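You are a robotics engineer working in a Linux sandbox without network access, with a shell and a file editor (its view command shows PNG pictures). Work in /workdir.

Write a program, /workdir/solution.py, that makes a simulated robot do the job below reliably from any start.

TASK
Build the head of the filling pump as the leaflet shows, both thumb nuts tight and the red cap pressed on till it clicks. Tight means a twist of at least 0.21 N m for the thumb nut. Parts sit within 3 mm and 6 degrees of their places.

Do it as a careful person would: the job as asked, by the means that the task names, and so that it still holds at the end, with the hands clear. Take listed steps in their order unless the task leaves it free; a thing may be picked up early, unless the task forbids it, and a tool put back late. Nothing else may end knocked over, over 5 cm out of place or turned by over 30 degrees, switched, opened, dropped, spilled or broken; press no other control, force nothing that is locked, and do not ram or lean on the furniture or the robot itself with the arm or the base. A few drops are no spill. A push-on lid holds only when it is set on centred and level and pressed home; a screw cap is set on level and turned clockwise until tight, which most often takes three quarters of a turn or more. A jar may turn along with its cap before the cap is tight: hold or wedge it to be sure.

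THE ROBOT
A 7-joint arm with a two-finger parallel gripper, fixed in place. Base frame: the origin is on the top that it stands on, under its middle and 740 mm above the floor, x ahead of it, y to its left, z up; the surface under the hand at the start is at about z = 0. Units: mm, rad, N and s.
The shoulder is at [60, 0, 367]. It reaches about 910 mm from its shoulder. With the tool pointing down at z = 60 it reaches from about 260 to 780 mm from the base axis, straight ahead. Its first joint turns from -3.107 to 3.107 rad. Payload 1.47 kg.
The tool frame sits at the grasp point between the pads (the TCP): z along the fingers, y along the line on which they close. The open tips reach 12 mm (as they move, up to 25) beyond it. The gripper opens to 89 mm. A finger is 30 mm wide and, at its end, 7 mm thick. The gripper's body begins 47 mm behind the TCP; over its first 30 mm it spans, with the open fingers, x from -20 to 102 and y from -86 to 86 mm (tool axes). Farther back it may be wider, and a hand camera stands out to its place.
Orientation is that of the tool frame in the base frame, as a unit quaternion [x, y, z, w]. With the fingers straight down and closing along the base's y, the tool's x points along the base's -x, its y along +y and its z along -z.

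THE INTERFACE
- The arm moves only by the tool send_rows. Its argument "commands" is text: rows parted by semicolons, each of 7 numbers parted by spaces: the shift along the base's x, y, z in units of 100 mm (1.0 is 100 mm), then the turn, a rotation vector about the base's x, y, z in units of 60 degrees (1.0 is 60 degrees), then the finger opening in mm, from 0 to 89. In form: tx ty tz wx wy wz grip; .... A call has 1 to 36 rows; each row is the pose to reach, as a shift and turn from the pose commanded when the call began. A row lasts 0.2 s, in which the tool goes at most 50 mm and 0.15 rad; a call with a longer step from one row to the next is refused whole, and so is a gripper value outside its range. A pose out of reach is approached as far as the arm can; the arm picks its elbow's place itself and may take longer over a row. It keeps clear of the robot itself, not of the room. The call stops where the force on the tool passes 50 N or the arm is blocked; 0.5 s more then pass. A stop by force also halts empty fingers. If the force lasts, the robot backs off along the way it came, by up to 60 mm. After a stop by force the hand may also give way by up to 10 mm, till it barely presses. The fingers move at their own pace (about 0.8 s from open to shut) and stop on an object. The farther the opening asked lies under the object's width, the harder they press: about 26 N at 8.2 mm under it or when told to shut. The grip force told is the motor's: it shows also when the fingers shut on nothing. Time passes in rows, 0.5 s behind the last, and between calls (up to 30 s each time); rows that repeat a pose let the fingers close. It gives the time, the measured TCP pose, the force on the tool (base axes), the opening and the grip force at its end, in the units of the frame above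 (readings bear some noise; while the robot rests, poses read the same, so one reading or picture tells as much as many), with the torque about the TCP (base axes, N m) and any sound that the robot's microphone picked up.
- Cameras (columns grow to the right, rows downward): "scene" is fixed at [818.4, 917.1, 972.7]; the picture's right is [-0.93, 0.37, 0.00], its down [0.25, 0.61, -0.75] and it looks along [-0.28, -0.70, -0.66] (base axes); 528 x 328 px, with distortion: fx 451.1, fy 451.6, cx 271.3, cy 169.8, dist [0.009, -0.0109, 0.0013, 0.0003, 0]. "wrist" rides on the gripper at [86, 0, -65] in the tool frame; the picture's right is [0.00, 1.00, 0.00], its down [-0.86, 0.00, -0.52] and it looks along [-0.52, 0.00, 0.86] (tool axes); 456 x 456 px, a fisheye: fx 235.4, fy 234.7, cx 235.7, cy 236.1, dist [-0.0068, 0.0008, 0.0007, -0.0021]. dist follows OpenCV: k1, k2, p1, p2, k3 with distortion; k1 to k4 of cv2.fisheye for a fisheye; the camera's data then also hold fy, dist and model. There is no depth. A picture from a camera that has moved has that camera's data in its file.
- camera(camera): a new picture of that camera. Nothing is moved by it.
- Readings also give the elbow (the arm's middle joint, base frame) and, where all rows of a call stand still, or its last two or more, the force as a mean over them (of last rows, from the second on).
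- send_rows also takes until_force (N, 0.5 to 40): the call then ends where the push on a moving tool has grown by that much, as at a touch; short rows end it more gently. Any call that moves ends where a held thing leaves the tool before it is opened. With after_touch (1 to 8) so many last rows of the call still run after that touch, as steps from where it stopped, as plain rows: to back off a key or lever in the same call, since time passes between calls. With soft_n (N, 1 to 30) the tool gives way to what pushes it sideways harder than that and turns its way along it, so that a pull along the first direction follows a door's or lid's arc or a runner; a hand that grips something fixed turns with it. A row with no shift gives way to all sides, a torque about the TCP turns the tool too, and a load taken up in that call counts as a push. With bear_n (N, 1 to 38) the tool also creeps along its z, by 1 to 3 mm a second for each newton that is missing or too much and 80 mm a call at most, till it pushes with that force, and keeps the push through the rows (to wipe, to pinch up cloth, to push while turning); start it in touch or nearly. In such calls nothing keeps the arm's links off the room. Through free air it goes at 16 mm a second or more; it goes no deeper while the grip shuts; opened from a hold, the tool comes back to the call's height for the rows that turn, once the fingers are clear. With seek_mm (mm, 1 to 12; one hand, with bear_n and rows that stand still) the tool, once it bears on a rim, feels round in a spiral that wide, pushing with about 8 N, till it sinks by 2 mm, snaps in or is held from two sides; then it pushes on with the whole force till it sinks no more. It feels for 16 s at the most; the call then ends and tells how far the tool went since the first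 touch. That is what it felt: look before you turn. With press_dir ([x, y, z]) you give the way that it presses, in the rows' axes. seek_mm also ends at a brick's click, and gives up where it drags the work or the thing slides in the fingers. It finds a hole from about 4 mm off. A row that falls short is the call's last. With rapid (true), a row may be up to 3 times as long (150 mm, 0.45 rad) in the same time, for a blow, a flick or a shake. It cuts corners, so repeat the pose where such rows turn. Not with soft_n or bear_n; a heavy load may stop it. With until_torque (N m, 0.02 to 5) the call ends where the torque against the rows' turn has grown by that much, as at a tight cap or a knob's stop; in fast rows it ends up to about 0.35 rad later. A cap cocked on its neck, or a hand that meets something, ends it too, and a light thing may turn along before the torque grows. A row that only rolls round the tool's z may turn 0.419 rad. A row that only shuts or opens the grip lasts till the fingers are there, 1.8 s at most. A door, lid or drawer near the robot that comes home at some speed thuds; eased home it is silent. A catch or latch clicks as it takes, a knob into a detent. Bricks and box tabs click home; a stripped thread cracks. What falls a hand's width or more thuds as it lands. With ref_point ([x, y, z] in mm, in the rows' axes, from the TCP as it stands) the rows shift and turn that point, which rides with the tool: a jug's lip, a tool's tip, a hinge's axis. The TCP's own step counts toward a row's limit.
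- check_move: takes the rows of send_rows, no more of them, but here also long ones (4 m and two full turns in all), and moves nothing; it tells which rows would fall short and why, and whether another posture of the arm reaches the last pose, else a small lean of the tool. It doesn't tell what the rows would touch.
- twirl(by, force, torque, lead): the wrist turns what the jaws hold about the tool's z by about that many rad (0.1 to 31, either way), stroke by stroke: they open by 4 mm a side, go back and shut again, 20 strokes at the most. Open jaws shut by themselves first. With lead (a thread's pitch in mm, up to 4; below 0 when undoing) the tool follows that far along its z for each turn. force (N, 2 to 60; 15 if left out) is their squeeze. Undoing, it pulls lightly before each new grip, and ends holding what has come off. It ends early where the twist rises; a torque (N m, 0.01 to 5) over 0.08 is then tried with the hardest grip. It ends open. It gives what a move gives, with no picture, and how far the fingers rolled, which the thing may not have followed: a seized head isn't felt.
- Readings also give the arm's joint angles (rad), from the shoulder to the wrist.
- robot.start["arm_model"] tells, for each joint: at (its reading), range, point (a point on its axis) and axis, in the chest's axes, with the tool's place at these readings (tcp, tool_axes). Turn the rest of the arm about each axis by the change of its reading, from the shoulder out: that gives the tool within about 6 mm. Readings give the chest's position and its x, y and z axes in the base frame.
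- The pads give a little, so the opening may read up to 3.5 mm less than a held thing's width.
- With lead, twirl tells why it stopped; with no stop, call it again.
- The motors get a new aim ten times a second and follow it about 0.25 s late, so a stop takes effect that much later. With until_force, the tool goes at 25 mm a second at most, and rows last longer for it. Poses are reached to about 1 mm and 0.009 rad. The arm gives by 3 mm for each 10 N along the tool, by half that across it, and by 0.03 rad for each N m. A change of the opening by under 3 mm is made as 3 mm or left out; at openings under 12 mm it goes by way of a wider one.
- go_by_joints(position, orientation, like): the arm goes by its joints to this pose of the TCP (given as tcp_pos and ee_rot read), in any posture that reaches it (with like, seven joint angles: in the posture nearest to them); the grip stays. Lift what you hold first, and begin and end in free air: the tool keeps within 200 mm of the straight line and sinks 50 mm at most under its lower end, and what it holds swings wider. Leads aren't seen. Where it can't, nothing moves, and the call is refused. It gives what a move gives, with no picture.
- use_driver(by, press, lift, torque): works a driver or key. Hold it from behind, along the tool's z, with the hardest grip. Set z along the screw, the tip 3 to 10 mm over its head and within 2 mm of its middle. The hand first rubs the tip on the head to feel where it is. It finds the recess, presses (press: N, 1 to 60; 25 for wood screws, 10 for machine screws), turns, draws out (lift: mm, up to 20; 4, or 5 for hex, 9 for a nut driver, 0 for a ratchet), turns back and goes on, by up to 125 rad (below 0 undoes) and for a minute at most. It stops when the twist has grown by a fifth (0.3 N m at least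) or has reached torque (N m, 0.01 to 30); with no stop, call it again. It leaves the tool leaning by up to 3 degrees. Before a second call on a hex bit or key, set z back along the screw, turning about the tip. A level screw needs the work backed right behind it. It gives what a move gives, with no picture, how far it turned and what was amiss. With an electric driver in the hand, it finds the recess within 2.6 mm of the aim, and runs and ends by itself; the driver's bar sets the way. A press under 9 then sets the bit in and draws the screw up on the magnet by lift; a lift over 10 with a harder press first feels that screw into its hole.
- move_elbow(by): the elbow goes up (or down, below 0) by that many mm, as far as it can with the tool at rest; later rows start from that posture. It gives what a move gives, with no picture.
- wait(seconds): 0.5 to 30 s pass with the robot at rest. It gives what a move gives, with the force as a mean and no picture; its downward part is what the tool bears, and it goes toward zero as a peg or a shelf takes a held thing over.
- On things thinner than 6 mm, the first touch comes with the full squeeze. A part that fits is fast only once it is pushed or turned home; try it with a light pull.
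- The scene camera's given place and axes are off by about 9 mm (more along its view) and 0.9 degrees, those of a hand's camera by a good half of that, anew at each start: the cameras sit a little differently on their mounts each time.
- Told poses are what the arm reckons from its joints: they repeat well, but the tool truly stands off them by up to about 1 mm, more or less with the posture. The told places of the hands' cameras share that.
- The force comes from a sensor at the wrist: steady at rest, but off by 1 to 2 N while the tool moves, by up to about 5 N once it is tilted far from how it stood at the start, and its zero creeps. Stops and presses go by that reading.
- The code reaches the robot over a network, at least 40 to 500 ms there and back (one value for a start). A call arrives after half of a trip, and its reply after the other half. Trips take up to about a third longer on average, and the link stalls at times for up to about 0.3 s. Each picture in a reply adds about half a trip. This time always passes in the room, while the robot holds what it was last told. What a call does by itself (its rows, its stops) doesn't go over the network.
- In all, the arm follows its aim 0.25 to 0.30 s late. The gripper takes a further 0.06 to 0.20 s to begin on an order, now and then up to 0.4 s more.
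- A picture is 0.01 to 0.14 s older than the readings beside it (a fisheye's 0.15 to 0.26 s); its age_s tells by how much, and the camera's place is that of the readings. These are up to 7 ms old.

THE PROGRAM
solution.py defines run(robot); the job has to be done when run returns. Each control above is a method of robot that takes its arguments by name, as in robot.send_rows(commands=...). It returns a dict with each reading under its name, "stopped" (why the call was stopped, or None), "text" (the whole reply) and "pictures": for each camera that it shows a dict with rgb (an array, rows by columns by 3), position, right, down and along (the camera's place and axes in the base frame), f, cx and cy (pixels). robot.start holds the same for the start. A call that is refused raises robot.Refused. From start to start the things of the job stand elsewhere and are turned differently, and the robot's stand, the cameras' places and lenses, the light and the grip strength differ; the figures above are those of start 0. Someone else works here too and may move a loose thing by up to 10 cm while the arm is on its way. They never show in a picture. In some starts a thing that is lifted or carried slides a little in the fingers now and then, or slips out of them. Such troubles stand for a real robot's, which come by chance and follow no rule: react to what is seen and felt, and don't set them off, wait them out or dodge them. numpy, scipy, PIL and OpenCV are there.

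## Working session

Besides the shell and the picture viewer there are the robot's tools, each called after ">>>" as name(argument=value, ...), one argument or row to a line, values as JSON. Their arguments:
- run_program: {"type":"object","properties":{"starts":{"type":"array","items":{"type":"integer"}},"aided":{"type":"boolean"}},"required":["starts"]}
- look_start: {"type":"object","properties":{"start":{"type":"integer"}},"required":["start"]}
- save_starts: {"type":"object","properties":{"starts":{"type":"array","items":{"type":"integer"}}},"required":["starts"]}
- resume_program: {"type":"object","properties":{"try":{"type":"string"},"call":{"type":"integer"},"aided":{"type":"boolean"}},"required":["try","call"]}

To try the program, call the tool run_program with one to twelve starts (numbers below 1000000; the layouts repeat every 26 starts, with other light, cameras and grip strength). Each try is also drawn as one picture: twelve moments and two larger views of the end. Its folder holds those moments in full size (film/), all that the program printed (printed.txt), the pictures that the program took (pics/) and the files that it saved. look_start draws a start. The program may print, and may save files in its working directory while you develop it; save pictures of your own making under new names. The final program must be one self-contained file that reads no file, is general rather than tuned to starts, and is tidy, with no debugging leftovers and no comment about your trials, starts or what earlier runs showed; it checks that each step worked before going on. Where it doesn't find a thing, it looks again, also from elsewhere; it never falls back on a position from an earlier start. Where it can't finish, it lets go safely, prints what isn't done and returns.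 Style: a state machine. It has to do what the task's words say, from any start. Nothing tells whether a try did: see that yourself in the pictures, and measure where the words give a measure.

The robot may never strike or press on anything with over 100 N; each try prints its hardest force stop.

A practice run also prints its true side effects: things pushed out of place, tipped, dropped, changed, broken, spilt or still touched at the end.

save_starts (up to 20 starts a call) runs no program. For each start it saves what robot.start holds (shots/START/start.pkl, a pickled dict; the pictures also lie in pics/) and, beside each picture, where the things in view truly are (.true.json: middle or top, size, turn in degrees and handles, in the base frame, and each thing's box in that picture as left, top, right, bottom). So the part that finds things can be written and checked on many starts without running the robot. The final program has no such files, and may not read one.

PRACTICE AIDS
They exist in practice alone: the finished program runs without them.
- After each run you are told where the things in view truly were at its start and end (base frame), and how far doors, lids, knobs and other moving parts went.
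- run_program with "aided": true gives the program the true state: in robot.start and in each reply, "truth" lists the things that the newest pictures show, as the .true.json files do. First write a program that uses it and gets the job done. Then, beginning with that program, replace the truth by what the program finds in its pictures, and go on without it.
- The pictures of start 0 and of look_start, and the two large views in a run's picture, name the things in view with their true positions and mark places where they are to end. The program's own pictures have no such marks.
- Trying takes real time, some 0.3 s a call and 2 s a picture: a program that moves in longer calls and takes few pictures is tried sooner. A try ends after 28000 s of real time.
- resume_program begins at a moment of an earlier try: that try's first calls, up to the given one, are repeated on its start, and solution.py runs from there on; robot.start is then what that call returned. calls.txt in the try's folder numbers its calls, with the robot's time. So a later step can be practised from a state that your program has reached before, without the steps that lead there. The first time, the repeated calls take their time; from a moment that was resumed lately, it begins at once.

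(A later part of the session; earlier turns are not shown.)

```bash
cd /workdir && ls && wc -l src/*.py && cat runs/012_start46/trace.txt | head -200
```

```text
__pycache__
dev
old
pics
runs
shots
solution.py
src
start0
v
    9 src/00_head.py
  208 src/10_geometry.py
   61 src/15_shapes.py
   97 src/17_parts.py
  173 src/20_view.py
  109 src/25_finding.py
   66 src/30_kinematics.py
   70 src/40_arm.py
  189 src/50_planner.py
  410 src/60_assembly.py
 1392 total
  0    0 == survey 0 tcp [421 -192 358]
  2    4   pic 0
  4    6   pic 1
  6    8   pic 2
  8   11   pic 3
 10   13   pic 4
 10   13 == measure 0 tcp [128 384 345]
 13   25   pic 5
 15   28   pic 6
 17   31   pic 7
 19   34   pic 8
 19   34    add curved track [244 -130 29] zaxis [0.0 0.0 1.0] b 0.80
 19   34    add pin block [317 263 8] zaxis [0.0 0.0 1.0] b 0.76
 19   34    add roller [245 360 11] zaxis [0.0 0.0 1.0] b 0.74
 19   34    add red cap [463 -338 10] zaxis [0.0 0.0 1.0] b 0.71
 19   34    add roller [508 246 11] zaxis [0.0 0.0 1.0] b 0.70
 19   34    add roller [390 431 11] zaxis [0.0 0.0 1.0] b 0.68
 19   34    add rotor star [321 531 9] zaxis [0.0 0.0 1.0] b 0.60
 19   34    add thumb nut [386 -420 8] zaxis [0.0 0.0 1.0] b 0.54
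 19   34    add cover [426 -199 10] zaxis [0.0 0.0 1.0] b 0.53
 19   34    add tube guide [424 179 21] zaxis [0.0 0.0 1.0] b 0.51
 19   34    add thumb nut [543 -347 8] zaxis [0.0 0.0 1.0] b 0.42
 19   34    housing [355.83 49.70 0.00] -89.98 mount [6.72 -1.13 1.49] [-8.2 2.6 1.2]
 19   34    loose [('curved track', '[244 -130]'), ('pin block', '[317 263]'), ('roller pin', '[322 224]'), ('roller pin', '[317 263]'), ('roller pin', '[312 303]'), ('roller', '[245 360]'), ('red cap', '[463 -338]'), ('roller', '[508 246]'), ('roller', '[390 431]'), ('rotor star', '[321 531]'), ('thumb nut', '[386 -420]'), ('cover', '[426 -199]'), ('tube guide', '[424 179]'), ('thumb nut', '[543 -347]')]
 19   34    cpu 29
 19   34 == choose 0 tcp [358 59 255]
 19   34 == approach 0 tcp [358 59 255]
 19   34    roller pin [321.9 223.6 26.0] cost 0.87 tilt 0 tips [0.0 0.0 20.0] w 10 ways 2 q [0.58 -0.03 0.12 2.70 0.01 0.47 -0.21]
 22   70   pic 9
 24   76 == grasp 0 tcp [322 223 48]
 25   76   pic 10
 25   76    follow roller pin True [-0.1 -0.2 0.0] b 0.55
 29   83 == carry 0 tcp [321 223 144]
 30   83   pic 11
 30   83    hold d [0.18 0.18 0.02] [0.0 -0.0 0.0] b 0.57 ('true-est', '[0.9 -0.9 -0.3]', 'tilt', 0)
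 32   87 == insert 0 tcp [329 50 225]
 34   90   pic 12
 34   90    hold d [14.09 0.06 4.12] [-0.0 8.2 -0.0] b 0.43 ('true-est', '[-13.3 -1.1 -4.6]', 'tilt', 0)
 38   96    send_rows {'until_force': 6, 'soft_n': 2} [319.9 49.9 133.6] F [-0.3 0.1 -0.5] gap 9.9 28.0    
 39   97    send_rows {'until_force': 6, 'soft_n': 2} [319.6 49.9 129.6] F [0.0 0.1 -0.2] gap 9.9 27.3    
 40   98    send_rows {'until_force': 6, 'soft_n': 2} [319.5 49.9 125.7] F [-0.1 0.0 -0.2] gap 9.9 28.6    
 40   98 == release 0 tcp [320 50 126]
 40   98    ended off goal (housing axes) roller pin [0.75 -0.02 -0.39] ang 0.1 toolx [-0.0 1.0 -0.1]
 42  102 == verify 0 tcp [319 51 204]
 43  102   pic 13
 43  102 == choose 1 tcp [319 51 204]
 43  102 == approach 1 tcp [319 51 204]
 43  102    roller pin [316.7 262.9 26.0] cost 0.80 tilt 0 tips [0.0 0.0 20.0] w 10 ways 2 q [0.71 0.04 0.09 2.62 -0.01 0.48 -0.11]
 46  108    posture off [0.71 0.04 0.09 2.62 -0.01 0.48 -0.11] [0.48 0.04 0.32 2.62 -0.04 0.48 -0.09]
 47  108   pic 14
 49  114 == grasp 1 tcp [318 264 49]
 50  114   pic 15
 50  114    follow roller pin True [-0.6 -0.7 0.0] b 0.53
 54  120 == carry 1 tcp [317 263 143]
 55  120   pic 16
 55  120    hold d [-5.60 0.24 5.00] [-0.1 4.8 -0.0] b 0.62 ('true-est', '[5.9 0.2 -5.6]', 'tilt', 0)
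 57  125 == insert 1 tcp [371 20 229]
 59  128   pic 17
 59  128    hold d [0.50 -0.44 -0.01] [0.0 0.0 0.0] b 0.40 ('true-est', '[5.8 0.7 -5.6]', 'tilt', 5)
 63  134    send_rows {'until_force': 6, 'soft_n': 2} [370.8 19.4 131.4] F [-0.1 0.1 -0.5] gap 9.9 27.8    
 64  135    send_rows {'until_force': 6, 'soft_n': 2} [370.9 19.1 130.8] F [-0.2 0.0 0.7] gap 9.9 27.8 stopped in row 2: the force on the tool changed by as much as was asked; the commanded pose now lies on the row's line, as far alo   
 65  136    send_rows {'until_force': 6, 'soft_n': 2} [371.1 19.1 130.8] F [-0.4 -0.1 0.2] gap 9.9 27.9 stopped in row 3: the force on the tool changed by as much as was asked; the commanded pose now lies on the row's line, as far alo   
 66  137    send_rows {'until_force': 6, 'soft_n': 2} [371.4 19.0 130.8] F [-0.4 0.1 0.2] gap 9.9 27.8 stopped in row 2: the force on the tool changed by as much as was asked; the commanded pose now lies on the row's line, as far alo   
 67  139    send_rows {'until_force': 6, 'soft_n': 2} [371.7 19.1 130.8] F [-0.2 0.0 0.7] gap 9.9 28.4 stopped in row 3: the force on the tool changed by as much as was asked; the commanded pose now lies on the row's line, as far alo   
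 68  140    send_rows {'until_force': 6, 'soft_n': 2} [371.8 19.0 130.8] F [-0.3 -0.1 0.7] gap 9.9 28.3 stopped in row 2: the force on the tool changed by as much as was asked; the commanded pose now lies on the row's line, as far alo   
 69  141    send_rows {'until_force': 6, 'soft_n': 2} [372.1 19.0 130.8] F [-0.3 0.2 0.3] gap 9.9 28.3 stopped in row 3: the force on the tool changed by as much as was asked; the commanded pose now lies on the row's line, as far alo   
 72  143   pic 18
 72  143    hold d [0.08 -0.33 -0.01] [0.1 0.0 0.0] b 0.37 ('true-est', '[5.4 1.4 -4.7]', 'tilt', 5)
 76  149    send_rows {'until_force': 6, 'soft_n': 2} [369.9 19.9 131.0] F [-0.1 0.1 -0.4] gap 9.9 27.6    
 77  150    send_rows {'until_force': 6, 'soft_n': 2} [370.1 19.8 130.9] F [-0.3 0.3 0.2] gap 9.9 27.8 stopped in row 2: the force on the tool changed by as much as was asked; the commanded pose now lies on the row's line, as far alo   
 78  151    send_rows {'until_force': 6, 'soft_n': 2} [370.2 19.7 130.9] F [-0.4 0.1 0.3] gap 9.9 28.2 stopped in row 3: the force on the tool changed by as much as was asked; the commanded pose now lies on the row's line, as far alo   
 79  152    send_rows {'until_force': 6, 'soft_n': 2} [370.4 19.7 130.9] F [-0.2 0.3 0.2] gap 9.9 27.9 stopped in row 2: the force on the tool changed by as much as was asked; the commanded pose now lies on the row's line, as far alo   
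 80  154    send_rows {'until_force': 6, 'soft_n': 2} [370.6 19.7 130.9] F [-0.1 0.1 0.7] gap 9.9 27.9 stopped in row 3: the force on the tool changed by as much as was asked; the commanded pose now lies on the row's line, as far alo   
 81  155    send_rows {'until_force': 6, 'soft_n': 2} [370.9 19.6 130.9] F [-0.6 0.2 0.2] gap 9.9 27.9 stopped in row 2: the force on the tool changed by as much as was asked; the commanded pose now lies on the row's line, as far alo   
 82  156    send_rows {'until_force': 6, 'soft_n': 2} [371.7 19.4 130.8] F [-0.8 -0.2 1.2] gap 9.9 27.9 stopped in row 4: the force on the tool changed by as much as was asked; the commanded pose now lies on the row's line, as far alo   
 85  159   pic 19
 85  159    hold d [-0.50 -0.31 -0.02] [0.1 0.0 -0.0] b 0.50 ('true-est', '[5.9 1.5 -5.2]', 'tilt', 5)
 89  164    send_rows {'until_force': 6, 'soft_n': 2} [370.2 19.2 131.3] F [-0.3 0.3 -0.7] gap 9.9 28.2    
 90  165    send_rows {'until_force': 6, 'soft_n': 2} [370.1 19.1 130.8] F [-0.5 0.4 -0.3] gap 9.9 28.0 stopped in row 2: the force on the tool changed by as much as was asked; the commanded pose now lies on the row's line, as far alo   
 91  167    send_rows {'until_force': 6, 'soft_n': 2} [370.6 18.9 130.8] F [-0.7 0.2 0.3] gap 9.9 27.8 stopped in row 3: the force on the tool changed by as much as was asked; the commanded pose now lies on the row's line, as far alo   
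 92  168    send_rows {'until_force': 6, 'soft_n': 2} [371.1 18.9 130.7] F [-0.6 0.2 0.5] gap 9.9 28.1 stopped in row 2: the force on the tool changed by as much as was asked; the commanded pose now lies on the row's line, as far alo   
 93  169    send_rows {'until_force': 6, 'soft_n': 2} [371.2 18.8 130.7] F [-0.7 0.1 0.4] gap 9.9 27.7 stopped in row 3: the force on the tool changed by as much as was asked; the commanded pose now lies on the row's line, as far alo   
 94  170    send_rows {'until_force': 6, 'soft_n': 2} [371.4 18.7 130.7] F [-0.5 0.1 -0.3] gap 9.9 28.0 stopped in row 2: the force on the tool changed by as much as was asked; the commanded pose now lies on the row's line, as far alo   
 95  172    send_rows {'until_force': 6, 'soft_n': 2} [371.6 18.7 130.7] F [-0.8 0.0 0.2] gap 9.9 27.8 stopped in row 4: the force on the tool changed by as much as was asked; the commanded pose now lies on the row's line, as far alo   
 98  174   pic 20
 98  174    hold d [0.16 -0.16 0.00] [-0.0 -0.0 -0.0] b 0.50 ('true-est', '[6.2 1.1 -5.8]', 'tilt', 5)
102  179    send_rows {'until_force': 6, 'soft_n': 2} [369.5 19.5 131.7] F [-0.1 0.1 -0.6] gap 9.9 28.1    
103  180    send_rows {'until_force': 6, 'soft_n': 2} [369.9 19.3 130.9] F [-0.4 0.3 -0.3] gap 9.9 27.8 stopped in row 2: the force on the tool changed by as much as was asked; the commanded pose now lies on the row's line, as far alo   
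104  182    send_rows {'until_force': 6, 'soft_n': 2} [370.3 19.3 130.9] F [-0.4 0.2 0.1] gap 9.9 27.9 stopped in row 3: the force on the tool changed by as much as was asked; the commanded pose now lies on the row's line, as far alo   
105  183    send_rows {'until_force': 6, 'soft_n': 2} [370.4 19.2 130.8] F [-0.3 0.4 0.0] gap 9.9 27.7 stopped in row 2: the force on the tool changed by as much as was asked; the commanded pose now lies on the row's line, as far alo   
106  184    send_rows {'until_force': 6, 'soft_n': 2} [370.7 19.2 130.7] F [-0.3 0.4 -0.6] gap 9.9 28.1 stopped in row 4: the force on the tool changed by as much as was asked; the commanded pose now lies on the row's line, as far alo   
107  185    send_rows {'until_force': 6, 'soft_n': 2} [371.0 19.1 130.7] F [-0.3 0.2 -0.7] gap 9.9 27.6 stopped in row 2: the force on the tool changed by as much as was asked; the commanded pose now lies on the row's line, as far alo   
108  187    send_rows {'until_force': 6, 'soft_n': 2} [371.2 19.1 130.7] F [-0.5 0.3 0.2] gap 9.9 27.7 stopped in row 3: the force on the tool changed by as much as was asked; the commanded pose now lies on the row's line, as far alo   
109  188 Setback: the roller pin does not go in
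109  188 == recover 1 tcp [371 19 145]
109  188 == carry 1 tcp [371 19 145]
110  188   pic 21
110  188    hold d [-0.29 -0.14 -0.01] [0.0 0.0 -0.0] b 0.50 ('true-est', '[6.7 1.2 -5.5]', 'tilt', 5)
112  192 == insert 1 tcp [370 19 229]
114  194   pic 22
114  194    hold d [-0.15 -0.07 -0.00] [-0.0 0.0 -0.0] b 0.51 ('true-est', '[6.9 1.9 -4.6]', 'tilt', 5)
118  200    send_rows {'until_force': 6, 'soft_n': 2} [369.1 18.4 130.8] F [0.0 0.3 -0.9] gap 9.9 27.8    
119  201    send_rows {'until_force': 6, 'soft_n': 2} [369.4 18.3 130.7] F [-0.4 0.3 -0.4] gap 9.9 28.8 stopped in row 2: the force on the tool changed by as much as was asked; the commanded pose now lies on the row's line, as far alo   
120  202    send_rows {'until_force': 6, 'soft_n': 2} [369.7 18.3 130.9] F [-0.6 0.1 1.0] gap 9.9 27.8 stopped in row 3: the force on the tool changed by as much as was asked; the commanded pose now lies on the row's line, as far alo   
121  203    send_rows {'until_force': 6, 'soft_n': 2} [370.0 18.3 130.9] F [0.1 0.2 -0.4] gap 9.9 27.9 stopped in row 2: the force on the tool changed by as much as was asked; the commanded pose now lies on the row's line, as far alo   
122  205    send_rows {'until_force': 6, 'soft_n': 2} [370.2 18.2 130.8] F [-0.3 0.3 0.6] gap 9.9 27.8 stopped in row 3: the force on the tool changed by as much as was asked; the commanded pose now lies on the row's line, as far alo   
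123  206    send_rows {'until_force': 6, 'soft_n': 2} [370.5 18.1 130.7] F [-0.1 0.1 -0.4] gap 9.9 28.0 stopped in row 2: the force on the tool changed by as much as was asked; the commanded pose now lies on the row's line, as far alo   
124  207    send_rows {'until_force': 6, 'soft_n': 2} [370.8 18.1 130.7] F [-0.1 0.1 0.6] gap 9.9 27.5 stopped in row 3: the force on the tool changed by as much as was asked; the commanded pose now lies on the row's line, as far alo   
127  209   pic 23
127  209    hold d [-0.10 -0.20 -0.00] [0.0 0.0 -0.0] b 0.52 ('true-est', '[6.2 1.9 -5.5]', 'tilt', 5)
131  215    send_rows {'until_force': 6, 'soft_n': 2} [369.7 18.9 131.3] F [0.0 0.3 -0.6] gap 9.9 27.8    
132  216    send_rows {'until_force': 6, 'soft_n': 2} [370.0 18.8 130.9] F [0.0 0.2 0.2] gap 9.9 27.6 stopped in row 2: the force on the tool changed by as much as was asked; the commanded pose now lies on the row's line, as far alo   
133  217    send_rows {'until_force': 6, 'soft_n': 2} [370.2 18.8 130.9] F [-0.1 0.1 0.6] gap 9.9 27.5 stopped in row 3: the force on the tool changed by as much as was asked; the commanded pose now lies on the row's line, as far alo   
134  218    send_rows {'until_force': 6, 'soft_n': 2} [370.3 18.8 130.9] F [0.6 0.3 -0.5] gap 9.9 27.5 stopped in row 2: the force on the tool changed by as much as was asked; the commanded pose now lies on the row's line, as far alo   
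135  220    send_rows {'until_force': 6, 'soft_n': 2} [370.6 18.8 130.8] F [-0.1 0.3 0.7] gap 9.9 28.3 stopped in row 3: the force on the tool changed by as much as was asked; the commanded pose now lies on the row's line, as far alo   
136  221    send_rows {'until_force': 6, 'soft_n': 2} [370.8 18.7 130.8] F [0.3 0.2 0.2] gap 9.9 28.0 stopped in row 2: the force on the tool changed by as much as was asked; the commanded pose now lies on the row's line, as far alo   
137  222    send_rows {'until_force': 6, 'soft_n': 2} [370.9 18.5 130.7] F [0.0 0.0 1.0] gap 9.9 27.4 stopped in row 3: the force on the tool changed by as much as was asked; the commanded pose now lies on the row's line, as far alo   
140  224   pic 24
140  224    hold d [0.58 -0.14 0.01] [0.0 0.0 -0.0] b 0.49 ('true-est', '[6.0 1.6 -5.7]', 'tilt', 5)
144  230    send_rows {'until_force': 6, 'soft_n': 2} [369.4 18.8 130.8] F [-0.1 0.7 -0.6] gap 9.9 27.8    
145  231    send_rows {'until_force': 6, 'soft_n': 2} [369.7 18.7 130.8] F [0.0 0.5 0.1] gap 9.9 27.9 stopped in row 2: the force on the tool changed by as much as was asked; the commanded pose now lies on the row's line, as far alo   
146  232    send_rows {'until_force': 6, 'soft_n': 2} [369.8 18.7 130.8] F [-0.3 0.4 0.5] gap 9.9 28.3 stopped in row 3: the force on the tool changed by as much as was asked; the commanded pose now lies on the row's line, as far alo   
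147  234    send_rows {'until_force': 6, 'soft_n': 2} [369.9 18.5 130.8] F [-0.4 0.4 -0.6] gap 9.9 27.7 stopped in row 2: the force on the tool changed by as much as was asked; the commanded pose now lies on the row's line, as far alo   
148  235    send_rows {'until_force': 6, 'soft_n': 2} [370.3 18.5 130.7] F [-0.5 0.3 0.4] gap 9.9 27.7 stopped in row 3: the force on the tool changed by as much as was asked; the commanded pose now lies on the row's line, as far alo   
149  236    send_rows {'until_force': 6, 'soft_n': 2} [370.3 18.4 130.7] F [-0.1 0.4 0.4] gap 9.9 28.2 stopped in row 2: the force on the tool changed by as much as was asked; the commanded pose now lies on the row's line, as far alo   
150  237    send_rows {'until_force': 6, 'soft_n': 2} [370.9 18.6 130.7] F [-0.2 0.3 0.3] gap 9.9 27.9 stopped in row 3: the force on the tool changed by as much as was asked; the commanded pose now lies on the row's line, as far alo   
153  240   pic 25
153  240    hold d [-0.23 0.15 -0.00] [-0.1 0.0 -0.0] b 0.49 ('true-est', '[6.7 2.0 -5.0]', 'tilt', 5)
157  246    send_rows {'until_force': 6, 'soft_n': 2} [369.6 18.9 130.8] F [0.1 0.2 0.1] gap 9.9 28.2    
158  247    send_rows {'until_force': 6, 'soft_n': 2} [369.6 18.8 130.8] F [-0.3 0.3 0.4] gap 9.9 28.0 stopped in row 2: the force on the tool changed by as much as was asked; the commanded pose now lies on the row's line, as far alo   
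159  248    send_rows {'until_force': 6, 'soft_n': 2} [370.0 18.8 130.8] F [-0.4 0.2 0.8] gap 9.9 27.3 stopped in row 3: the force on the tool changed by as much as was asked; the commanded pose now lies on the row's line, as far alo   
160  249    send_rows {'until_force': 6, 'soft_n': 2} [370.1 18.7 130.8] F [-0.2 0.3 0.6] gap 9.9 28.4 stopped in row 2: the force on the tool changed by as much as was asked; the commanded pose now lies on the row's line, as far alo   
161  250    send_rows {'until_force': 6, 'soft_n': 2} [370.2 18.9 130.6] F [-0.3 0.1 0.8] gap 9.9 27.3 stopped in row 3: the force on the tool changed by as much as was asked; the commanded pose now lies on the row's line, as far alo   
162  252    send_rows {'until_force': 6, 'soft_n': 2} [370.3 18.8 130.6] F [-0.1 0.2 0.2] gap 9.9 28.1 stopped in row 2: the force on the tool changed by as much as was asked; the commanded pose now lies on the row's line, as far alo   
163  253    send_rows {'until_force': 6, 'soft_n': 2} [370.5 18.8 130.7] F [-0.2 0.3 -0.5] gap 9.9 27.7 stopped in row 3: the force on the tool changed by as much as was asked; the commanded pose now lies on the row's line, as far alo   
164  254 Setback: the roller pin does not go in
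164  254 == recover 1 tcp [370 19 145]
164  254 == carry 1 tcp [370 19 145]
165  254   pic 26
165  254    hold d [0.53 -0.12 0.01] [0.0 -0.0 -0.0] b 0.47 ('true-est', '[5.6 1.6 -5.7]', 'tilt', 5)
167  258 == insert 1 tcp [369 20 230]
169  260   pic 27
169  260    hold d [-0.26 0.16 -0.01] [-0.1 0.0 0.0] b 0.48 ('true-est', '[6.4 1.6 -4.8]', 'tilt', 5)
171  264    send_rows {'until_force': 6, 'soft_n': 2} [369.3 19.2 131.2] F [-0.3 0.6 -0.7] gap 9.9 27.7    
172  265    send_rows {'until_force': 6, 'soft_n': 2} [369.4 19.1 130.8] F [-0.2 0.1 -0.7] gap 9.9 28.0 stopped in row 2: the force on the tool changed by as much as was asked; the commanded pose now lies on the row's line, as far alo   
173  266    send_rows {'until_force': 6, 'soft_n': 2} [369.8 19.0 130.8] F [-0.7 0.2 0.6] gap 9.9 28.0 stopped in row 3: the force on the tool changed by as much as was asked; the commanded pose now lies on the row's line, as far alo   
174  267    send_rows {'until_force': 6, 'soft_n': 2} [369.9 18.9 130.7] F [-0.5 0.3 0.5] gap 9.9 28.4 stopped in row 2: the force on the tool changed by as much as was asked; the commanded pose now lies on the row's line, as far alo   
175  269    send_rows {'until_force': 6, 'soft_n': 2} [370.2 18.8 130.7] F [-0.8 0.0 0.9] gap 9.9 27.9 stopped in row 3: the force on the tool changed by as much as was asked; the commanded pose now lies on the row's line, as far alo   
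176  270    send_rows {'until_force': 6, 'soft_n': 2} [370.3 18.7 130.6] F [-0.5 0.0 0.3] gap 9.9 28.0 stopped in row 2: the force on the tool changed by as much as was asked; the commanded pose now lies on the row's line, as far alo   
177  271    send_rows {'until_force': 6, 'soft_n': 2} [370.8 18.8 130.8] F [-0.7 0.1 0.7] gap 9.9 28.0 stopped in row 3: the force on the tool changed by as much as was asked; the commanded pose now lies on the row's line, as far alo   
180  273   pic 28
180  273    hold d [0.22 -0.06 0.01] [-0.0 -0.0 -0.0] b 0.41 ('true-est', '[5.2 1.8 -5.5]', 'tilt', 5)
184  279    send_rows {'until_force': 6, 'soft_n': 2} [369.7 19.3 131.6] F [0.0 0.6 -0.6] gap 9.9 28.2    
185  280    send_rows {'until_force': 6, 'soft_n': 2} [369.3 18.9 130.8] F [-0.1 0.5 -0.7] gap 9.9 28.1 stopped in row 2: the force on the tool changed by as much as was asked; the commanded pose now lies on the row's line, as far alo   
186  281    send_rows {'until_force': 6, 'soft_n': 2} [369.6 18.9 130.8] F [-0.3 0.2 0.5] gap 9.9 28.1 stopped in row 3: the force on the tool changed by as much as was asked; the commanded pose now lies on the row's line, as far alo   
187  282    send_rows {'until_force': 6, 'soft_n': 2} [369.8 18.9 130.8] F [-0.2 0.5 0.2] gap 9.9 27.9 stopped in row 2: the force on the tool changed by as much as was asked; the commanded pose now lies on the row's line, as far alo   
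188  284    send_rows {'until_force': 6, 'soft_n': 2} [370.0 18.8 130.8] F [-0.3 0.4 0.6] gap 9.9 28.1 stopped in row 3: the force on the tool changed by as much as was asked; the commanded pose now lies on the row's line, as far alo   
189  285    send_rows {'until_force': 6, 'soft_n': 2} [370.1 18.7 130.8] F [-0.1 0.4 0.3] gap 9.9 27.9 stopped in row 2: the force on the tool changed by as much as was asked; the commanded pose now lies on the row's line, as far alo   
190  286    send_rows {'until_force': 6, 'soft_n': 2} [370.3 18.7 130.8] F [-0.2 0.5 0.5] gap 9.9 28.5 stopped in row 3: the force on the tool changed by as much as was asked; the commanded pose now lies on the row's line, as far alo   
193  288   pic 29
193  288    hold d [-0.24 0.05 -0.00] [-0.1 0.0 -0.0] b 0.51 ('true-est', '[5.7 1.6 -5.0]', 'tilt', 5)
197  294    send_rows {'until_force': 6, 'soft_n': 2} [369.6 19.9 132.1] F [-0.4 0.4 -0.6] gap 9.9 27.7    
198  295    send_rows {'until_force': 6, 'soft_n': 2} [369.5 19.8 130.7] F [-0.5 0.4 0.3] gap 9.9 27.5 stopped in row 2: the force on the tool changed by as much as was asked; the commanded pose now lies on the row's line, as far alo   
199  296    send_rows {'until_force': 6, 'soft_n': 2} [369.7 19.8 130.7] F [-0.5 0.4 0.2] gap 9.9 27.7 stopped in row 3: the force on the tool changed by as much as was asked; the commanded pose now lies on the row's line, as far alo   
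200  297    send_rows {'until_force': 6, 'soft_n': 2} [369.8 19.7 130.7] F [-0.5 0.4 0.8] gap 9.9 27.7 stopped in row 2: the force on the tool changed by as much as was asked; the commanded pose now lies on the row's line, as far alo   
201  299    send_rows {'until_force': 6, 'soft_n': 2} [370.0 19.7 130.7] F [-0.5 0.6 0.1] gap 9.9 27.6 stopped in row 3: the force on the tool changed by as much as was asked; the commanded pose now lies on the row's line, as far alo   
202  300    send_rows {'until_force': 6, 'soft_n': 2} [370.3 19.7 130.6] F [-0.4 0.3 0.7] gap 9.9 27.6 stopped in row 2: the force on the tool changed by as much as was asked; the commanded pose now lies on the row's line, as far alo   
203  301    send_rows {'until_force': 6, 'soft_n': 2} [370.4 19.7 130.6] F [-0.3 0.4 0.3] gap 9.9 27.8 stopped in row 3: the force on the tool changed by as much as was asked; the commanded pose now lies on the row's line, as far alo   
206  303   pic 30
206  303    hold d [-0.14 -0.12 -0.01] [-0.0 0.0 -0.0] b 0.51 ('true-est', '[6.2 2.0 -5.7]', 'tilt', 5)
210  309    send_rows {'until_force': 6, 'soft_n': 2} [368.3 18.9 131.2] F [0.2 0.5 -0.7] gap 9.9 28.0    
211  310    send_rows {'until_force': 6, 'soft_n': 2} [368.5 18.9 130.7] F [0.0 0.3 -0.7] gap 9.9 27.8 stopped in row 2: the force on the tool changed by as much as was asked; the commanded pose now lies on the row's line, as far alo   
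212  311    send_rows {'until_force': 6, 'soft_n': 2} [368.8 18.8 130.6] F [-0.1 0.1 0.5] gap 9.9 27.8 stopped in row 3: the force on the tool changed by as much as was asked; the commanded pose now lies on the row's line, as far alo   
213  312    send_rows {'until_force': 6, 'soft_n': 2} [368.9 18.8 130.6] F [-0.1 0.2 0.4] gap 9.9 27.8 stopped in row 2: the force on the tool changed by as much as was asked; the commanded pose now lies on the row's line, as far alo   
214  314    send_rows {'until_force': 6, 'soft_n': 2} [369.3 18.5 130.8] F [0.0 0.3 0.6] gap 9.9 27.7 stopped in row 3: the force on the tool changed by as much as was asked; the commanded pose now lies on the row's line, as far alo   
215  315    send_rows {'until_force': 6, 'soft_n': 2} [369.4 18.4 130.8] F [-0.1 0.3 0.6] gap 9.9 28.0 stopped in row 2: the force on the tool changed by as much as was asked; the commanded pose now lies on the row's line, as far alo   
216  316    send_rows {'until_force': 6, 'soft_n': 2} [369.5 18.4 130.8] F [-0.3 0.2 0.7] gap 9.9 27.5 stopped in row 3: the force on the tool changed by as much as was asked; the commanded pose now lies on the row's line, as far alo   
217  317 Setback: the roller pin does not go in
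217  317 == recover 1 tcp [369 19 146]
217  317 == carry 1 tcp [369 19 146]
218  317   pic 31
218  317    hold d [-0.14 0.12 -0.00] [-0.1 0.0 -0.0] b 0.52 ('true-est', '[6.0 1.9 -5.1]', 'tilt', 5)
220  321 == insert 1 tcp [368 19 229]
222  323   pic 32
222  323    hold d [-0.28 -0.11 -0.01] [-0.0 0.0 -0.0] b 0.52 ('true-est', '[6.0 2.1 -5.0]', 'tilt', 5)
226  329    send_rows {'until_force': 6, 'soft_n': 2} [369.7 19.1 131.5] F [-0.2 0.3 -0.7] gap 9.9 28.0    
227  330    send_rows {'until_force': 6, 'soft_n': 2} [369.6 19.1 130.8] F [-0.3 0.2 -0.5] gap 9.9 28.1 stopped in row 2: the force on the tool changed by as much as was asked; the commanded pose now lies on the row's line, as far alo   
228  331    send_rows {'until_force': 6, 'soft_n': 2} [370.1 19.1 130.7] F [-0.5 0.0 0.1] gap 9.9 27.8 stopped in row 3: the force on the tool changed by as much as was asked; the commanded pose now lies on the row's line, as far alo   
229  332    send_rows {'until_force': 6, 'soft_n': 2} [370.0 18.8 130.8] F [-0.1 0.0 0.1] gap 9.9 28.0 stopped in row 2: the force on the tool changed by as much as was asked; the commanded pose now lies on the row's line, as far alo   
230  334    send_rows {'until_force': 6, 'soft_n': 2} [370.2 18.7 130.8] F [0.0 -0.1 0.0] gap 9.9 27.8 stopped in row 4: the force on the tool changed by as much as was asked; the commanded pose now lies on the row's line, as far alo   
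231  335    send_rows {'until_force': 6, 'soft_n': 2} [370.8 19.0 130.6] F [-0.3 0.1 0.1] gap 9.9 28.4 stopped in row 2: the force on the tool changed by as much as was asked; the commanded pose now lies on the row's line, as far alo   
232  336    send_rows {'until_force': 6, 'soft_n': 2} [371.1 18.9 130.6] F [-0.3 0.0 0.7] gap 9.9 28.1 stopped in row 3: the force on the tool changed by as much as was asked; the commanded pose now lies on the row's line, as far alo   
235  338   pic 33
235  338    hold d [0.17 0.11 0.01] [-0.1 0.0 0.0] b 0.52 ('true-est', '[5.9 2.1 -5.1]', 'tilt', 5)
239  344    send_rows {'until_force': 6, 'soft_n': 2} [368.7 18.3 130.4] F [-0.4 0.1 -0.6] gap 9.9 27.7    
240  345    send_rows {'until_force': 6, 'soft_n': 2} [369.0 18.2 130.4] F [-0.6 -0.1 0.2] gap 9.9 27.6 stopped in row 2: the force on the tool changed by as much as was asked; the commanded pose now lies on the row's line, as far alo   
241  347    send_rows {'until_force': 6, 'soft_n': 2} [369.0 18.2 130.4] F [-0.7 0.0 0.7] gap 9.9 28.5 stopped in row 3: the force on the tool changed by as much as was asked; the commanded pose now lies on the row's line, as far alo   
242  348    send_rows {'until_force': 6, 'soft_n': 2} [369.1 18.1 130.4] F [-0.5 -0.1 1.5] gap 9.9 28.0 stopped in row 2: the force on the tool changed by as much as was asked; the commanded pose now lies on the row's line, as far alo   
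243  349    send_rows {'until_force': 6, 'soft_n': 2} [369.2 17.9 130.7] F [-0.3 0.2 0.9] gap 9.9 28.7 stopped in row 4: the force on the tool changed by as much as was asked; the commanded pose now lies on the row's line, as far alo   
244  350    send_rows {'until_force': 6, 'soft_n': 2} [369.3 17.8 130.7] F [0.0 -0.1 0.6] gap 9.9 27.7 stopped in row 2: the force on the tool changed by as much as was asked; the commanded pose now lies on the row's line, as far alo   
```

```bash
cd /workdir && cat src/60_assembly.py
```

```text
# ---------------------------------------------------------------- the job

FOUND = 0.33
GONE = 0.22
ARRIVAL = 180.0
NUT_TORQUE = 0.3
NUT_PITCH = 1.25
PATIENCE = 12


class Table:
    """What is known to stand where."""

    def __init__(self):
        self.housing = None
        self.fixed, self.loose, self.fitted = [Body(STAND)], [], []
        self.hints, self.pins_in_block = [], len(PIN_HOLES)

    def bodies(self, *but):
        return [body for body in self.fixed + self.loose + self.fitted if body not in but]

    def of_kind(self, kind):
        return [part for part in self.loose if part.kind is kind]

    def missing(self, kind):
        needed = 1 if kind is BLOCK_KIND else sum(step.kind is kind for step in STEPS[len(self.fitted):])
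        if kind is PIN_KIND and not self.of_kind(BLOCK_KIND):
            needed -= self.pins_in_block
        return needed - len(self.of_kind(kind))

    def pins_of(self, block):
        return [pin for pin in self.of_kind(PIN_KIND) if block.kind is BLOCK_KIND and block.distance(pin.middle) < 12]

    def in_block(self, part):
        return any(part in self.pins_of(block) for block in self.of_kind(BLOCK_KIND))

    def add(self, part, views):
        self.loose.append(part)
        self.hints = [(kind, spot) for kind, spot in self.hints if kind is not part.kind or self.missing(kind)]
        if part.kind is BLOCK_KIND:
            pins = [Part(PIN_KIND, part.pose @ Pose((x, 0, PIN_FOOT))) for x in PIN_HOLES]
            self.loose += sorted(pins, key=lambda pin: -support(pin, views, [part])[0])[:self.pins_in_block]

    def forget(self, part):
        self.loose = [other for other in self.loose if other is not part and other not in self.pins_of(part)]
        self.hints.insert(0, (part.kind, part.middle))

    def shift(self, part, pose):
        for moved in self.pins_of(part) + [part]:
            moved.pose = pose @ part.pose.inverse() @ moved.pose

    def take_stock(self, views, centre, reach, cell, tumbled):
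        """Adds the missing parts that the views show around the centre."""
        chart, found = Chart(views, centre, reach, cell, self.fixed), []
        for kind in KINDS:
            for rest in kind.rests[:None if tumbled else 1] if self.missing(kind) > 0 else []:
                found += search(kind, Pose(R=self.housing.pose.R) @ rest, chart, self.bodies(), self.missing(kind) + 4)
        for certainty, part in sorted(found, key=lambda pair: -pair[0]):
            if self.missing(part.kind) > 0 and all(part.clearance(body, 1.0) > -2.5 for body in self.bodies()):
                if certainty > FOUND:
                    self.add(part, views)
                elif certainty > GONE and len(views) > 1:
                    self.hints.append((part.kind, part.middle))

    def follow(self, part, view):
        """Fits a loose part to a near view anew. False if it is not there, None if the view cannot tell."""
        if self.in_block(part):
            part = self.of_kind(BLOCK_KIND)[0]
        others = self.bodies(part)
        whole = len(part.shape.edges(part.pose.local(view.pose.p)))
        if np.linalg.norm(view.pose.p - part.middle) > 380 or len(view.outline(part, others)) < 0.4 * whole:
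            return None
        there = Part(part.kind, fit_on_level(part.shape, part.pose, [view], others, reaches=(6, 4, 3, 2, 1.5, 1.5)))
        if belief(there, [view], others) < GONE:
            self.forget(part)
            return False
        self.shift(part, there.pose)
        return True

    def review(self, view):
        """Follows all loose parts in a view, and looks for those that have left their places. True if none has."""
        gone = [part for part in list(self.loose)
                if part in self.loose and not self.in_block(part) and self.follow(part, view) is False]
        for part in gone:
            self.take_stock([view], part.middle, 160, 1.5, False)
        return not gone

    def free_spots(self, part):
        """Open places on the table, among the things that stand on it and within easy reach."""
        bodies = self.bodies(part)
        corners = [body.middle[:2] for body in self.loose] + list(self.housing.pose(CASE_CORNERS)[:, :2])
        hull = cv2.convexHull(np.array(corners, np.float32))
        spots = np.array([SHOULDER * [1, 1, 0] + polar(radius, angle)
                          for radius in range(300, 601, 25) for angle in np.arange(-1.7, 1.7, 0.06)])
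        spots = spots[[cv2.pointPolygonTest(hull, spot[:2].tolist(), False) > 0 for spot in spots]]
        room = np.min([body.distance(spots + z * UP) for body in bodies for z in (10, 80)], axis=0)
        merit = np.minimum(room - part.shape.radius, 110) - 0.06 * np.linalg.norm(spots - part.middle, axis=1)
        return spots[[i for i in np.argsort(-merit) if room[i] > part.shape.radius + 15][:12:6]]


class Assembly:
    """The state machine: each state does one thing, checks it, and returns the next state."""

    def __init__(self, robot):
        self.arm, self.table, self.refused = Arm(robot), Table(), robot.Refused
        self.views = [self.arm.first_view]
        self.part = self.plan = self.hold = self.goal = None
        self.way_back, self.avoid, self.setbacks, self.undone = [], [], 0, []

    def run(self):
        state = self.survey
        while state:
            try:
                state = state()
            except (Stuck, self.refused) as trouble:
                state = None if state == self.give_up else self.setback(str(trouble), self.recover)
        left = self.undone + [f"{step.kind.name} not fitted" for step in STEPS[len(self.table.fitted):]]
        print("Not done: " + "; ".join(left) if left else "The pump head is built.")

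    # Helpers of the states

    @property
    def step(self):
        return STEPS[len(self.table.fitted)]

    def setback(self, reason, state):
        print("Setback:", reason)
        self.setbacks += 1
        return state if self.setbacks <= PATIENCE else self.give_up

    def planner(self):
        return Planner(self.arm, self.table.bodies())

    def holding(self):
        return self.hold is not None and self.arm.gap > self.plan.grip.width - 4.5

    def travel(self, joints):
        """Goes to a posture through free air. False if the held part is lost on the way."""
        if joints is None:
            raise Stuck("out of reach")
        load = self.hold and Body(self.part.shape, self.hold)
        for stop in self.planner().route(joints, self.arm.gap, load):
            arrived = self.arm.swing(stop)
            if load and not self.holding():
                return False
            if not arrived:
                raise Stuck("the arm stopped on its way: " + self.arm.stopped)
        return True

    def look_from(self, tool):
        self.travel(best_posture(tool, self.arm.limits)[0])
        return self.arm.look()

    def back_out(self):
        """Leaves by the way the hand came."""
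        while self.way_back:
            frame = self.way_back.pop(0)
            if frame.p[2] > self.arm.tool.p[2] - 3:
                self.arm.move(frame, 10.0, **({"until_force": 10} if self.way_back else {}))

    def descend(self, way):
        """Goes in along a way, gently. False if something is in it."""
        self.way_back = [way[-1]]
        for frame in way[:0:-1]:
            if not self.arm.move(frame, 5.0, until_force=6):
                return False
            self.way_back.insert(0, frame)
        return self.arm.move(way[0], 5.0, until_force=6) or self.arm.tool.apart(way[0])[0] < 2

    def goals(self, part):
        """Where a part may be brought, best first: its seat, else a free spot on which it lies better."""
        seat = self.table.housing.pose @ self.step.seat
        yield [seat @ alike for alike in part.kind.alike], ARRIVAL - seat.p[2], self.insert
        for rest in part.kind.rests[:2]:
            yield ([Pose.flat(*spot, yaw) @ rest @ alike for spot in self.table.free_spots(part)
                    for yaw in spread(0, 2 * np.pi, 12) for alike in part.kind.alike[::len(part.kind.spins)]],
                   LIFT, self.set_down)

    def check_hold(self):
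        self.hold, _ = fit_in_hand(self.part.kind, self.hold, self.arm.look())

    def aim(self, height):
        """The tool's frame that has the held part this high over its goal."""
        return (self.goal @ self.hold.inverse()).shifted(height * UP)

    def height(self):
        return (self.arm.tool @ self.hold).p[2] - self.goal.p[2]

    def let_go(self, rise):
        self.hold = None
        self.arm.fingers(self.plan.grip.width + RELEASE_ROOM)
        self.way_back = [self.arm.tool.shifted(rise * UP)]
        self.back_out()

    # The states

    def survey(self):
        side = -1 if bearing(self.arm.tool.p) > 0 else 1
        for angles, tilt in (([-80, -40, 0, 40, 80], -0.3), ([60, 20, -20, -60], -0.1)):
            self.views += [self.look_from(ring_frame(side * angle, tilt=tilt)) for angle in np.radians(angles)]
            self.table.housing = find_housing(self.views, (300, 0), 560, 4.0)
            if self.table.housing:
                return self.measure
        return self.give_up

    def measure(self):
        table, housing = self.table, self.table.housing
        leaflet = find_leaflet(self.views, housing)
        table.fixed = [Body(STAND), housing, Body(BACKDROP, housing.pose)] + ([leaflet] if leaflet else [])
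        near = [self.look_from(hand_frame(housing.pose.p + z * UP, bearing(housing.pose.p) + heading))
                for heading, z in zip(spread(0, 2 * np.pi, 4), (225, 255, 225, 255))]
        housing.pose, self.arm.mount[:] = calibrate(housing, near)
        if min(support(housing, [view], [])[0] for view in near) < 0.4:
            return self.setback("the housing is not clearly seen", self.survey)
        self.views += near
        if leaflet:
            leaflet.pose = fit_on_level(LEAFLET, leaflet.pose, self.views, [housing])
        table.take_stock(self.views, (250, 0), 800, 2.0, False)
        return self.choose

    def choose(self):
        if len(self.table.fitted) == len(STEPS):
            return self.finish
        parts = self.table.of_kind(self.step.kind)
        if not parts:
            return self.seek
        parts.sort(key=lambda part: -min(part.clearance(body, 60.0) for body in self.table.bodies(part)))
        planner = self.planner()
        for goals, part in zip(zip(*[self.goals(part) for part in parts]), itertools.repeat(parts)):
            for (places, rise, _), part in zip(goals, parts):
                self.plan = places and planner.plan(part, places, rise, self.avoid)
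                if self.plan:
                    self.part, part.pose = part, self.plan.pick.way[0] @ self.plan.grip.tool.inverse()
                    return self.approach
        self.table.forget(parts[0])
        self.avoid = []
        return self.setback(f"no way to take the {self.step.kind.name}", self.seek)

    def outlooks(self, kind):
        """Postures to look for a part from: at the hints from several sides, then all round."""
        for spot in [spot for hinted, spot in self.table.hints if hinted is kind][:3]:
            used = []
            for distance in (290, 330):
                yield self.planner().vantage(spot * [1, 1, 0], distance, 89, used), spot, 220
                used.append(self.arm.tool(self.arm.camera.p))
        for tilt, radius, angles in ((0.0, 380, range(-120, 121, 30)), (-0.7, 620, range(100, -101, -25))):
            for angle in np.radians(angles):
                yield (best_posture(ring_frame(angle, tilt=tilt), self.arm.limits)[0],
                       SHOULDER + polar(radius, angle), 300)

    def seek(self):
        kind = self.step.kind
        sought = BLOCK_KIND if kind is PIN_KIND and self.table.pins_in_block else kind
        self.arm.fingers(89)
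        for joints, spot, reach in self.outlooks(sought):
            try:
                self.travel(joints)
            except (Stuck, self.refused):
                continue
            view = self.arm.look()
            self.table.review(view)
            self.table.take_stock([view], spot, reach, 1.5, True)
            if self.table.of_kind(kind):
                return self.choose
        print(f"The {kind.name} is nowhere to be seen.")
        return self.give_up

    def approach(self):
        part, plan, planned = self.part, self.plan, self.part.pose
        self.arm.fingers(plan.grip.width + PICK_ROOM)
        self.avoid.append(plan.pick.way[0])
        self.travel(plan.pick.joints)
        self.avoid.pop()
        steady = self.table.review(self.arm.look())
        distance, angle = part.pose.apart(planned)
        if not steady or distance > 3 or angle > 0.06:
            return self.setback("things are not where they were", self.choose)
        if self.descend([part.pose @ planned.inverse() @ frame for frame in plan.pick.way]):
            return self.grasp
        reason = self.arm.stopped
        self.back_out()
        self.avoid.append(plan.pick.way[0])
        self.table.forget(self.table.of_kind(BLOCK_KIND)[0] if self.table.in_block(part) else part)
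        return self.setback("the hand did not get to the part: " + reason, self.choose)

    def grasp(self):
        part, grip = self.part, self.plan.grip
        if self.table.follow(part, self.arm.look()) is False:
            self.back_out()
            return self.setback(f"the {part.kind.name} has gone", self.choose)
        self.arm.trim(part.pose @ grip.tool)
        self.arm.fingers(grip.width - 10)
        self.table.pins_in_block -= self.table.in_block(part)
        if not -4 < self.arm.gap - grip.width < 2.5:
            self.arm.fingers(grip.width + PICK_ROOM)
            self.back_out()
            self.table.forget(part)
            return self.setback(f"the fingers missed the {part.kind.name}", self.choose)
        self.table.loose.remove(part)
        self.hold = self.arm.tool.inverse() @ part.pose
        self.way_back = [frame.shifted(self.arm.tool.p - self.plan.pick.way[0].p) for frame in self.plan.pick.way[1:]]
        self.back_out()
        return self.carry

    def carry(self):
        if not self.holding():
            return self.lose
        self.check_hold()
        grip = Grip(self.hold.inverse(), self.plan.grip.width, 0)
        for places, rise, state in self.goals(self.part):
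            put = self.planner().put(grip, places, rise)
            if put:
                self.goal = put.way[0] @ self.hold
                return state if self.travel(put.joints) else self.lose
        raise Stuck(f"nowhere to put the {self.part.kind.name}")

    def insert(self):
        step = self.step
        for attempt in range(4):
            self.arm.move(self.aim(step.rim + 10), 10.0)
            if self.holding():
                self.check_hold()
                self.arm.move(self.aim(step.rim + 3), 3.0, until_force=6)
                self.arm.trim(self.aim(step.rim + 3))
            for depth, pace in ((step.rim - 4, 1.2), (step.rest + 3, 2.5), (step.rest, 1.2)) * 3:
                if self.holding() and self.height() > max(depth, step.rest) + 0.8:
                    self.arm.move(self.arm.tool.shifted((max(depth, step.rest) - self.height()) * UP), pace,
                                  until_force=6, soft_n=2)
                    if self.height() > depth + 3 and self.holding():
                        continue
            if not self.holding():
                return self.lose
            if self.height() < step.rest + 2:
                return self.press if step.kind is CAP_KIND else self.release
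            self.arm.move(self.arm.tool.shifted((step.rim + 10 - self.height()) * UP), 5.0)
        return self.setback(f"the {step.kind.name} does not go in", self.recover)

    def press(self):
        self.arm.move(self.arm.tool.shifted((-self.height() - 12) * UP), 1.2, until_force=30)
        self.clicked = bool(self.arm.heard)
        return self.release

    def release(self):
        self.part.pose = self.goal
        self.let_go(max(50, ARRIVAL - self.arm.tool((0, 0, 25))[2]))
        return self.verify

    def verify(self):
        self.arm.look()
        kind = self.step.kind
        if kind is NUT_KIND:
            return self.tighten
        self.table.fitted.append(self.part)
        self.setbacks, self.avoid = 0, []
        return self.choose

    def tighten(self):
        step, grip = self.step, Grip(hand_frame((0, 0, 4 + fingertip(28.5)), 0), 28.5 + 6, 0)
        seat = self.table.housing.pose @ step.seat
        put = self.planner().put(grip, [seat @ spin for spin in step.kind.spins], 50)
        self.arm.fingers(28.5 + PICK_ROOM)
        self.travel(put.joints)
        start = put.way[0].shifted(step.rest * UP)
        self.descend([start, put.way[-1]])
        self.arm.trim(start)
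        for _ in range(5):
            if "torque asked" in self.arm.twirl(by=31, lead=NUT_PITCH, torque=NUT_TORQUE):
                break
        self.way_back = [self.arm.tool.shifted(50 * UP)]
        self.back_out()
        self.arm.look()
        self.table.fitted.append(self.part)
        self.setbacks, self.avoid = 0, []
        return self.choose

    def set_down(self):
        self.check_hold()
        self.arm.move(self.aim(8), 5.0, until_force=6)
        if not self.holding():
            return self.lose
        self.arm.move(self.aim(-1), 1.0, until_force=3)
        self.part.pose = self.goal
        self.let_go(LIFT)
        self.table.loose.append(self.part)
        return self.setback(f"the {self.part.kind.name} needs another grip", self.choose)

    def lose(self):
        self.table.hints.insert(0, (self.part.kind, (self.arm.tool @ self.hold).p))
        self.hold = None
        self.way_back = [self.arm.tool.shifted(max(0, 200 - self.arm.tool.p[2]) * UP)]
        self.back_out()
        return self.setback(f"the {self.part.kind.name} slipped out", self.seek)

    def recover(self):
        self.back_out()
        if not self.table.housing:
            return self.survey
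        return self.carry if self.hold else self.choose

    def finish(self):
        self.arm.move(self.arm.tool.shifted(60 * UP))
        self.arm.look()
        return None

    def give_up(self):
        return None


def run(robot):
    Assembly(robot).run()
```

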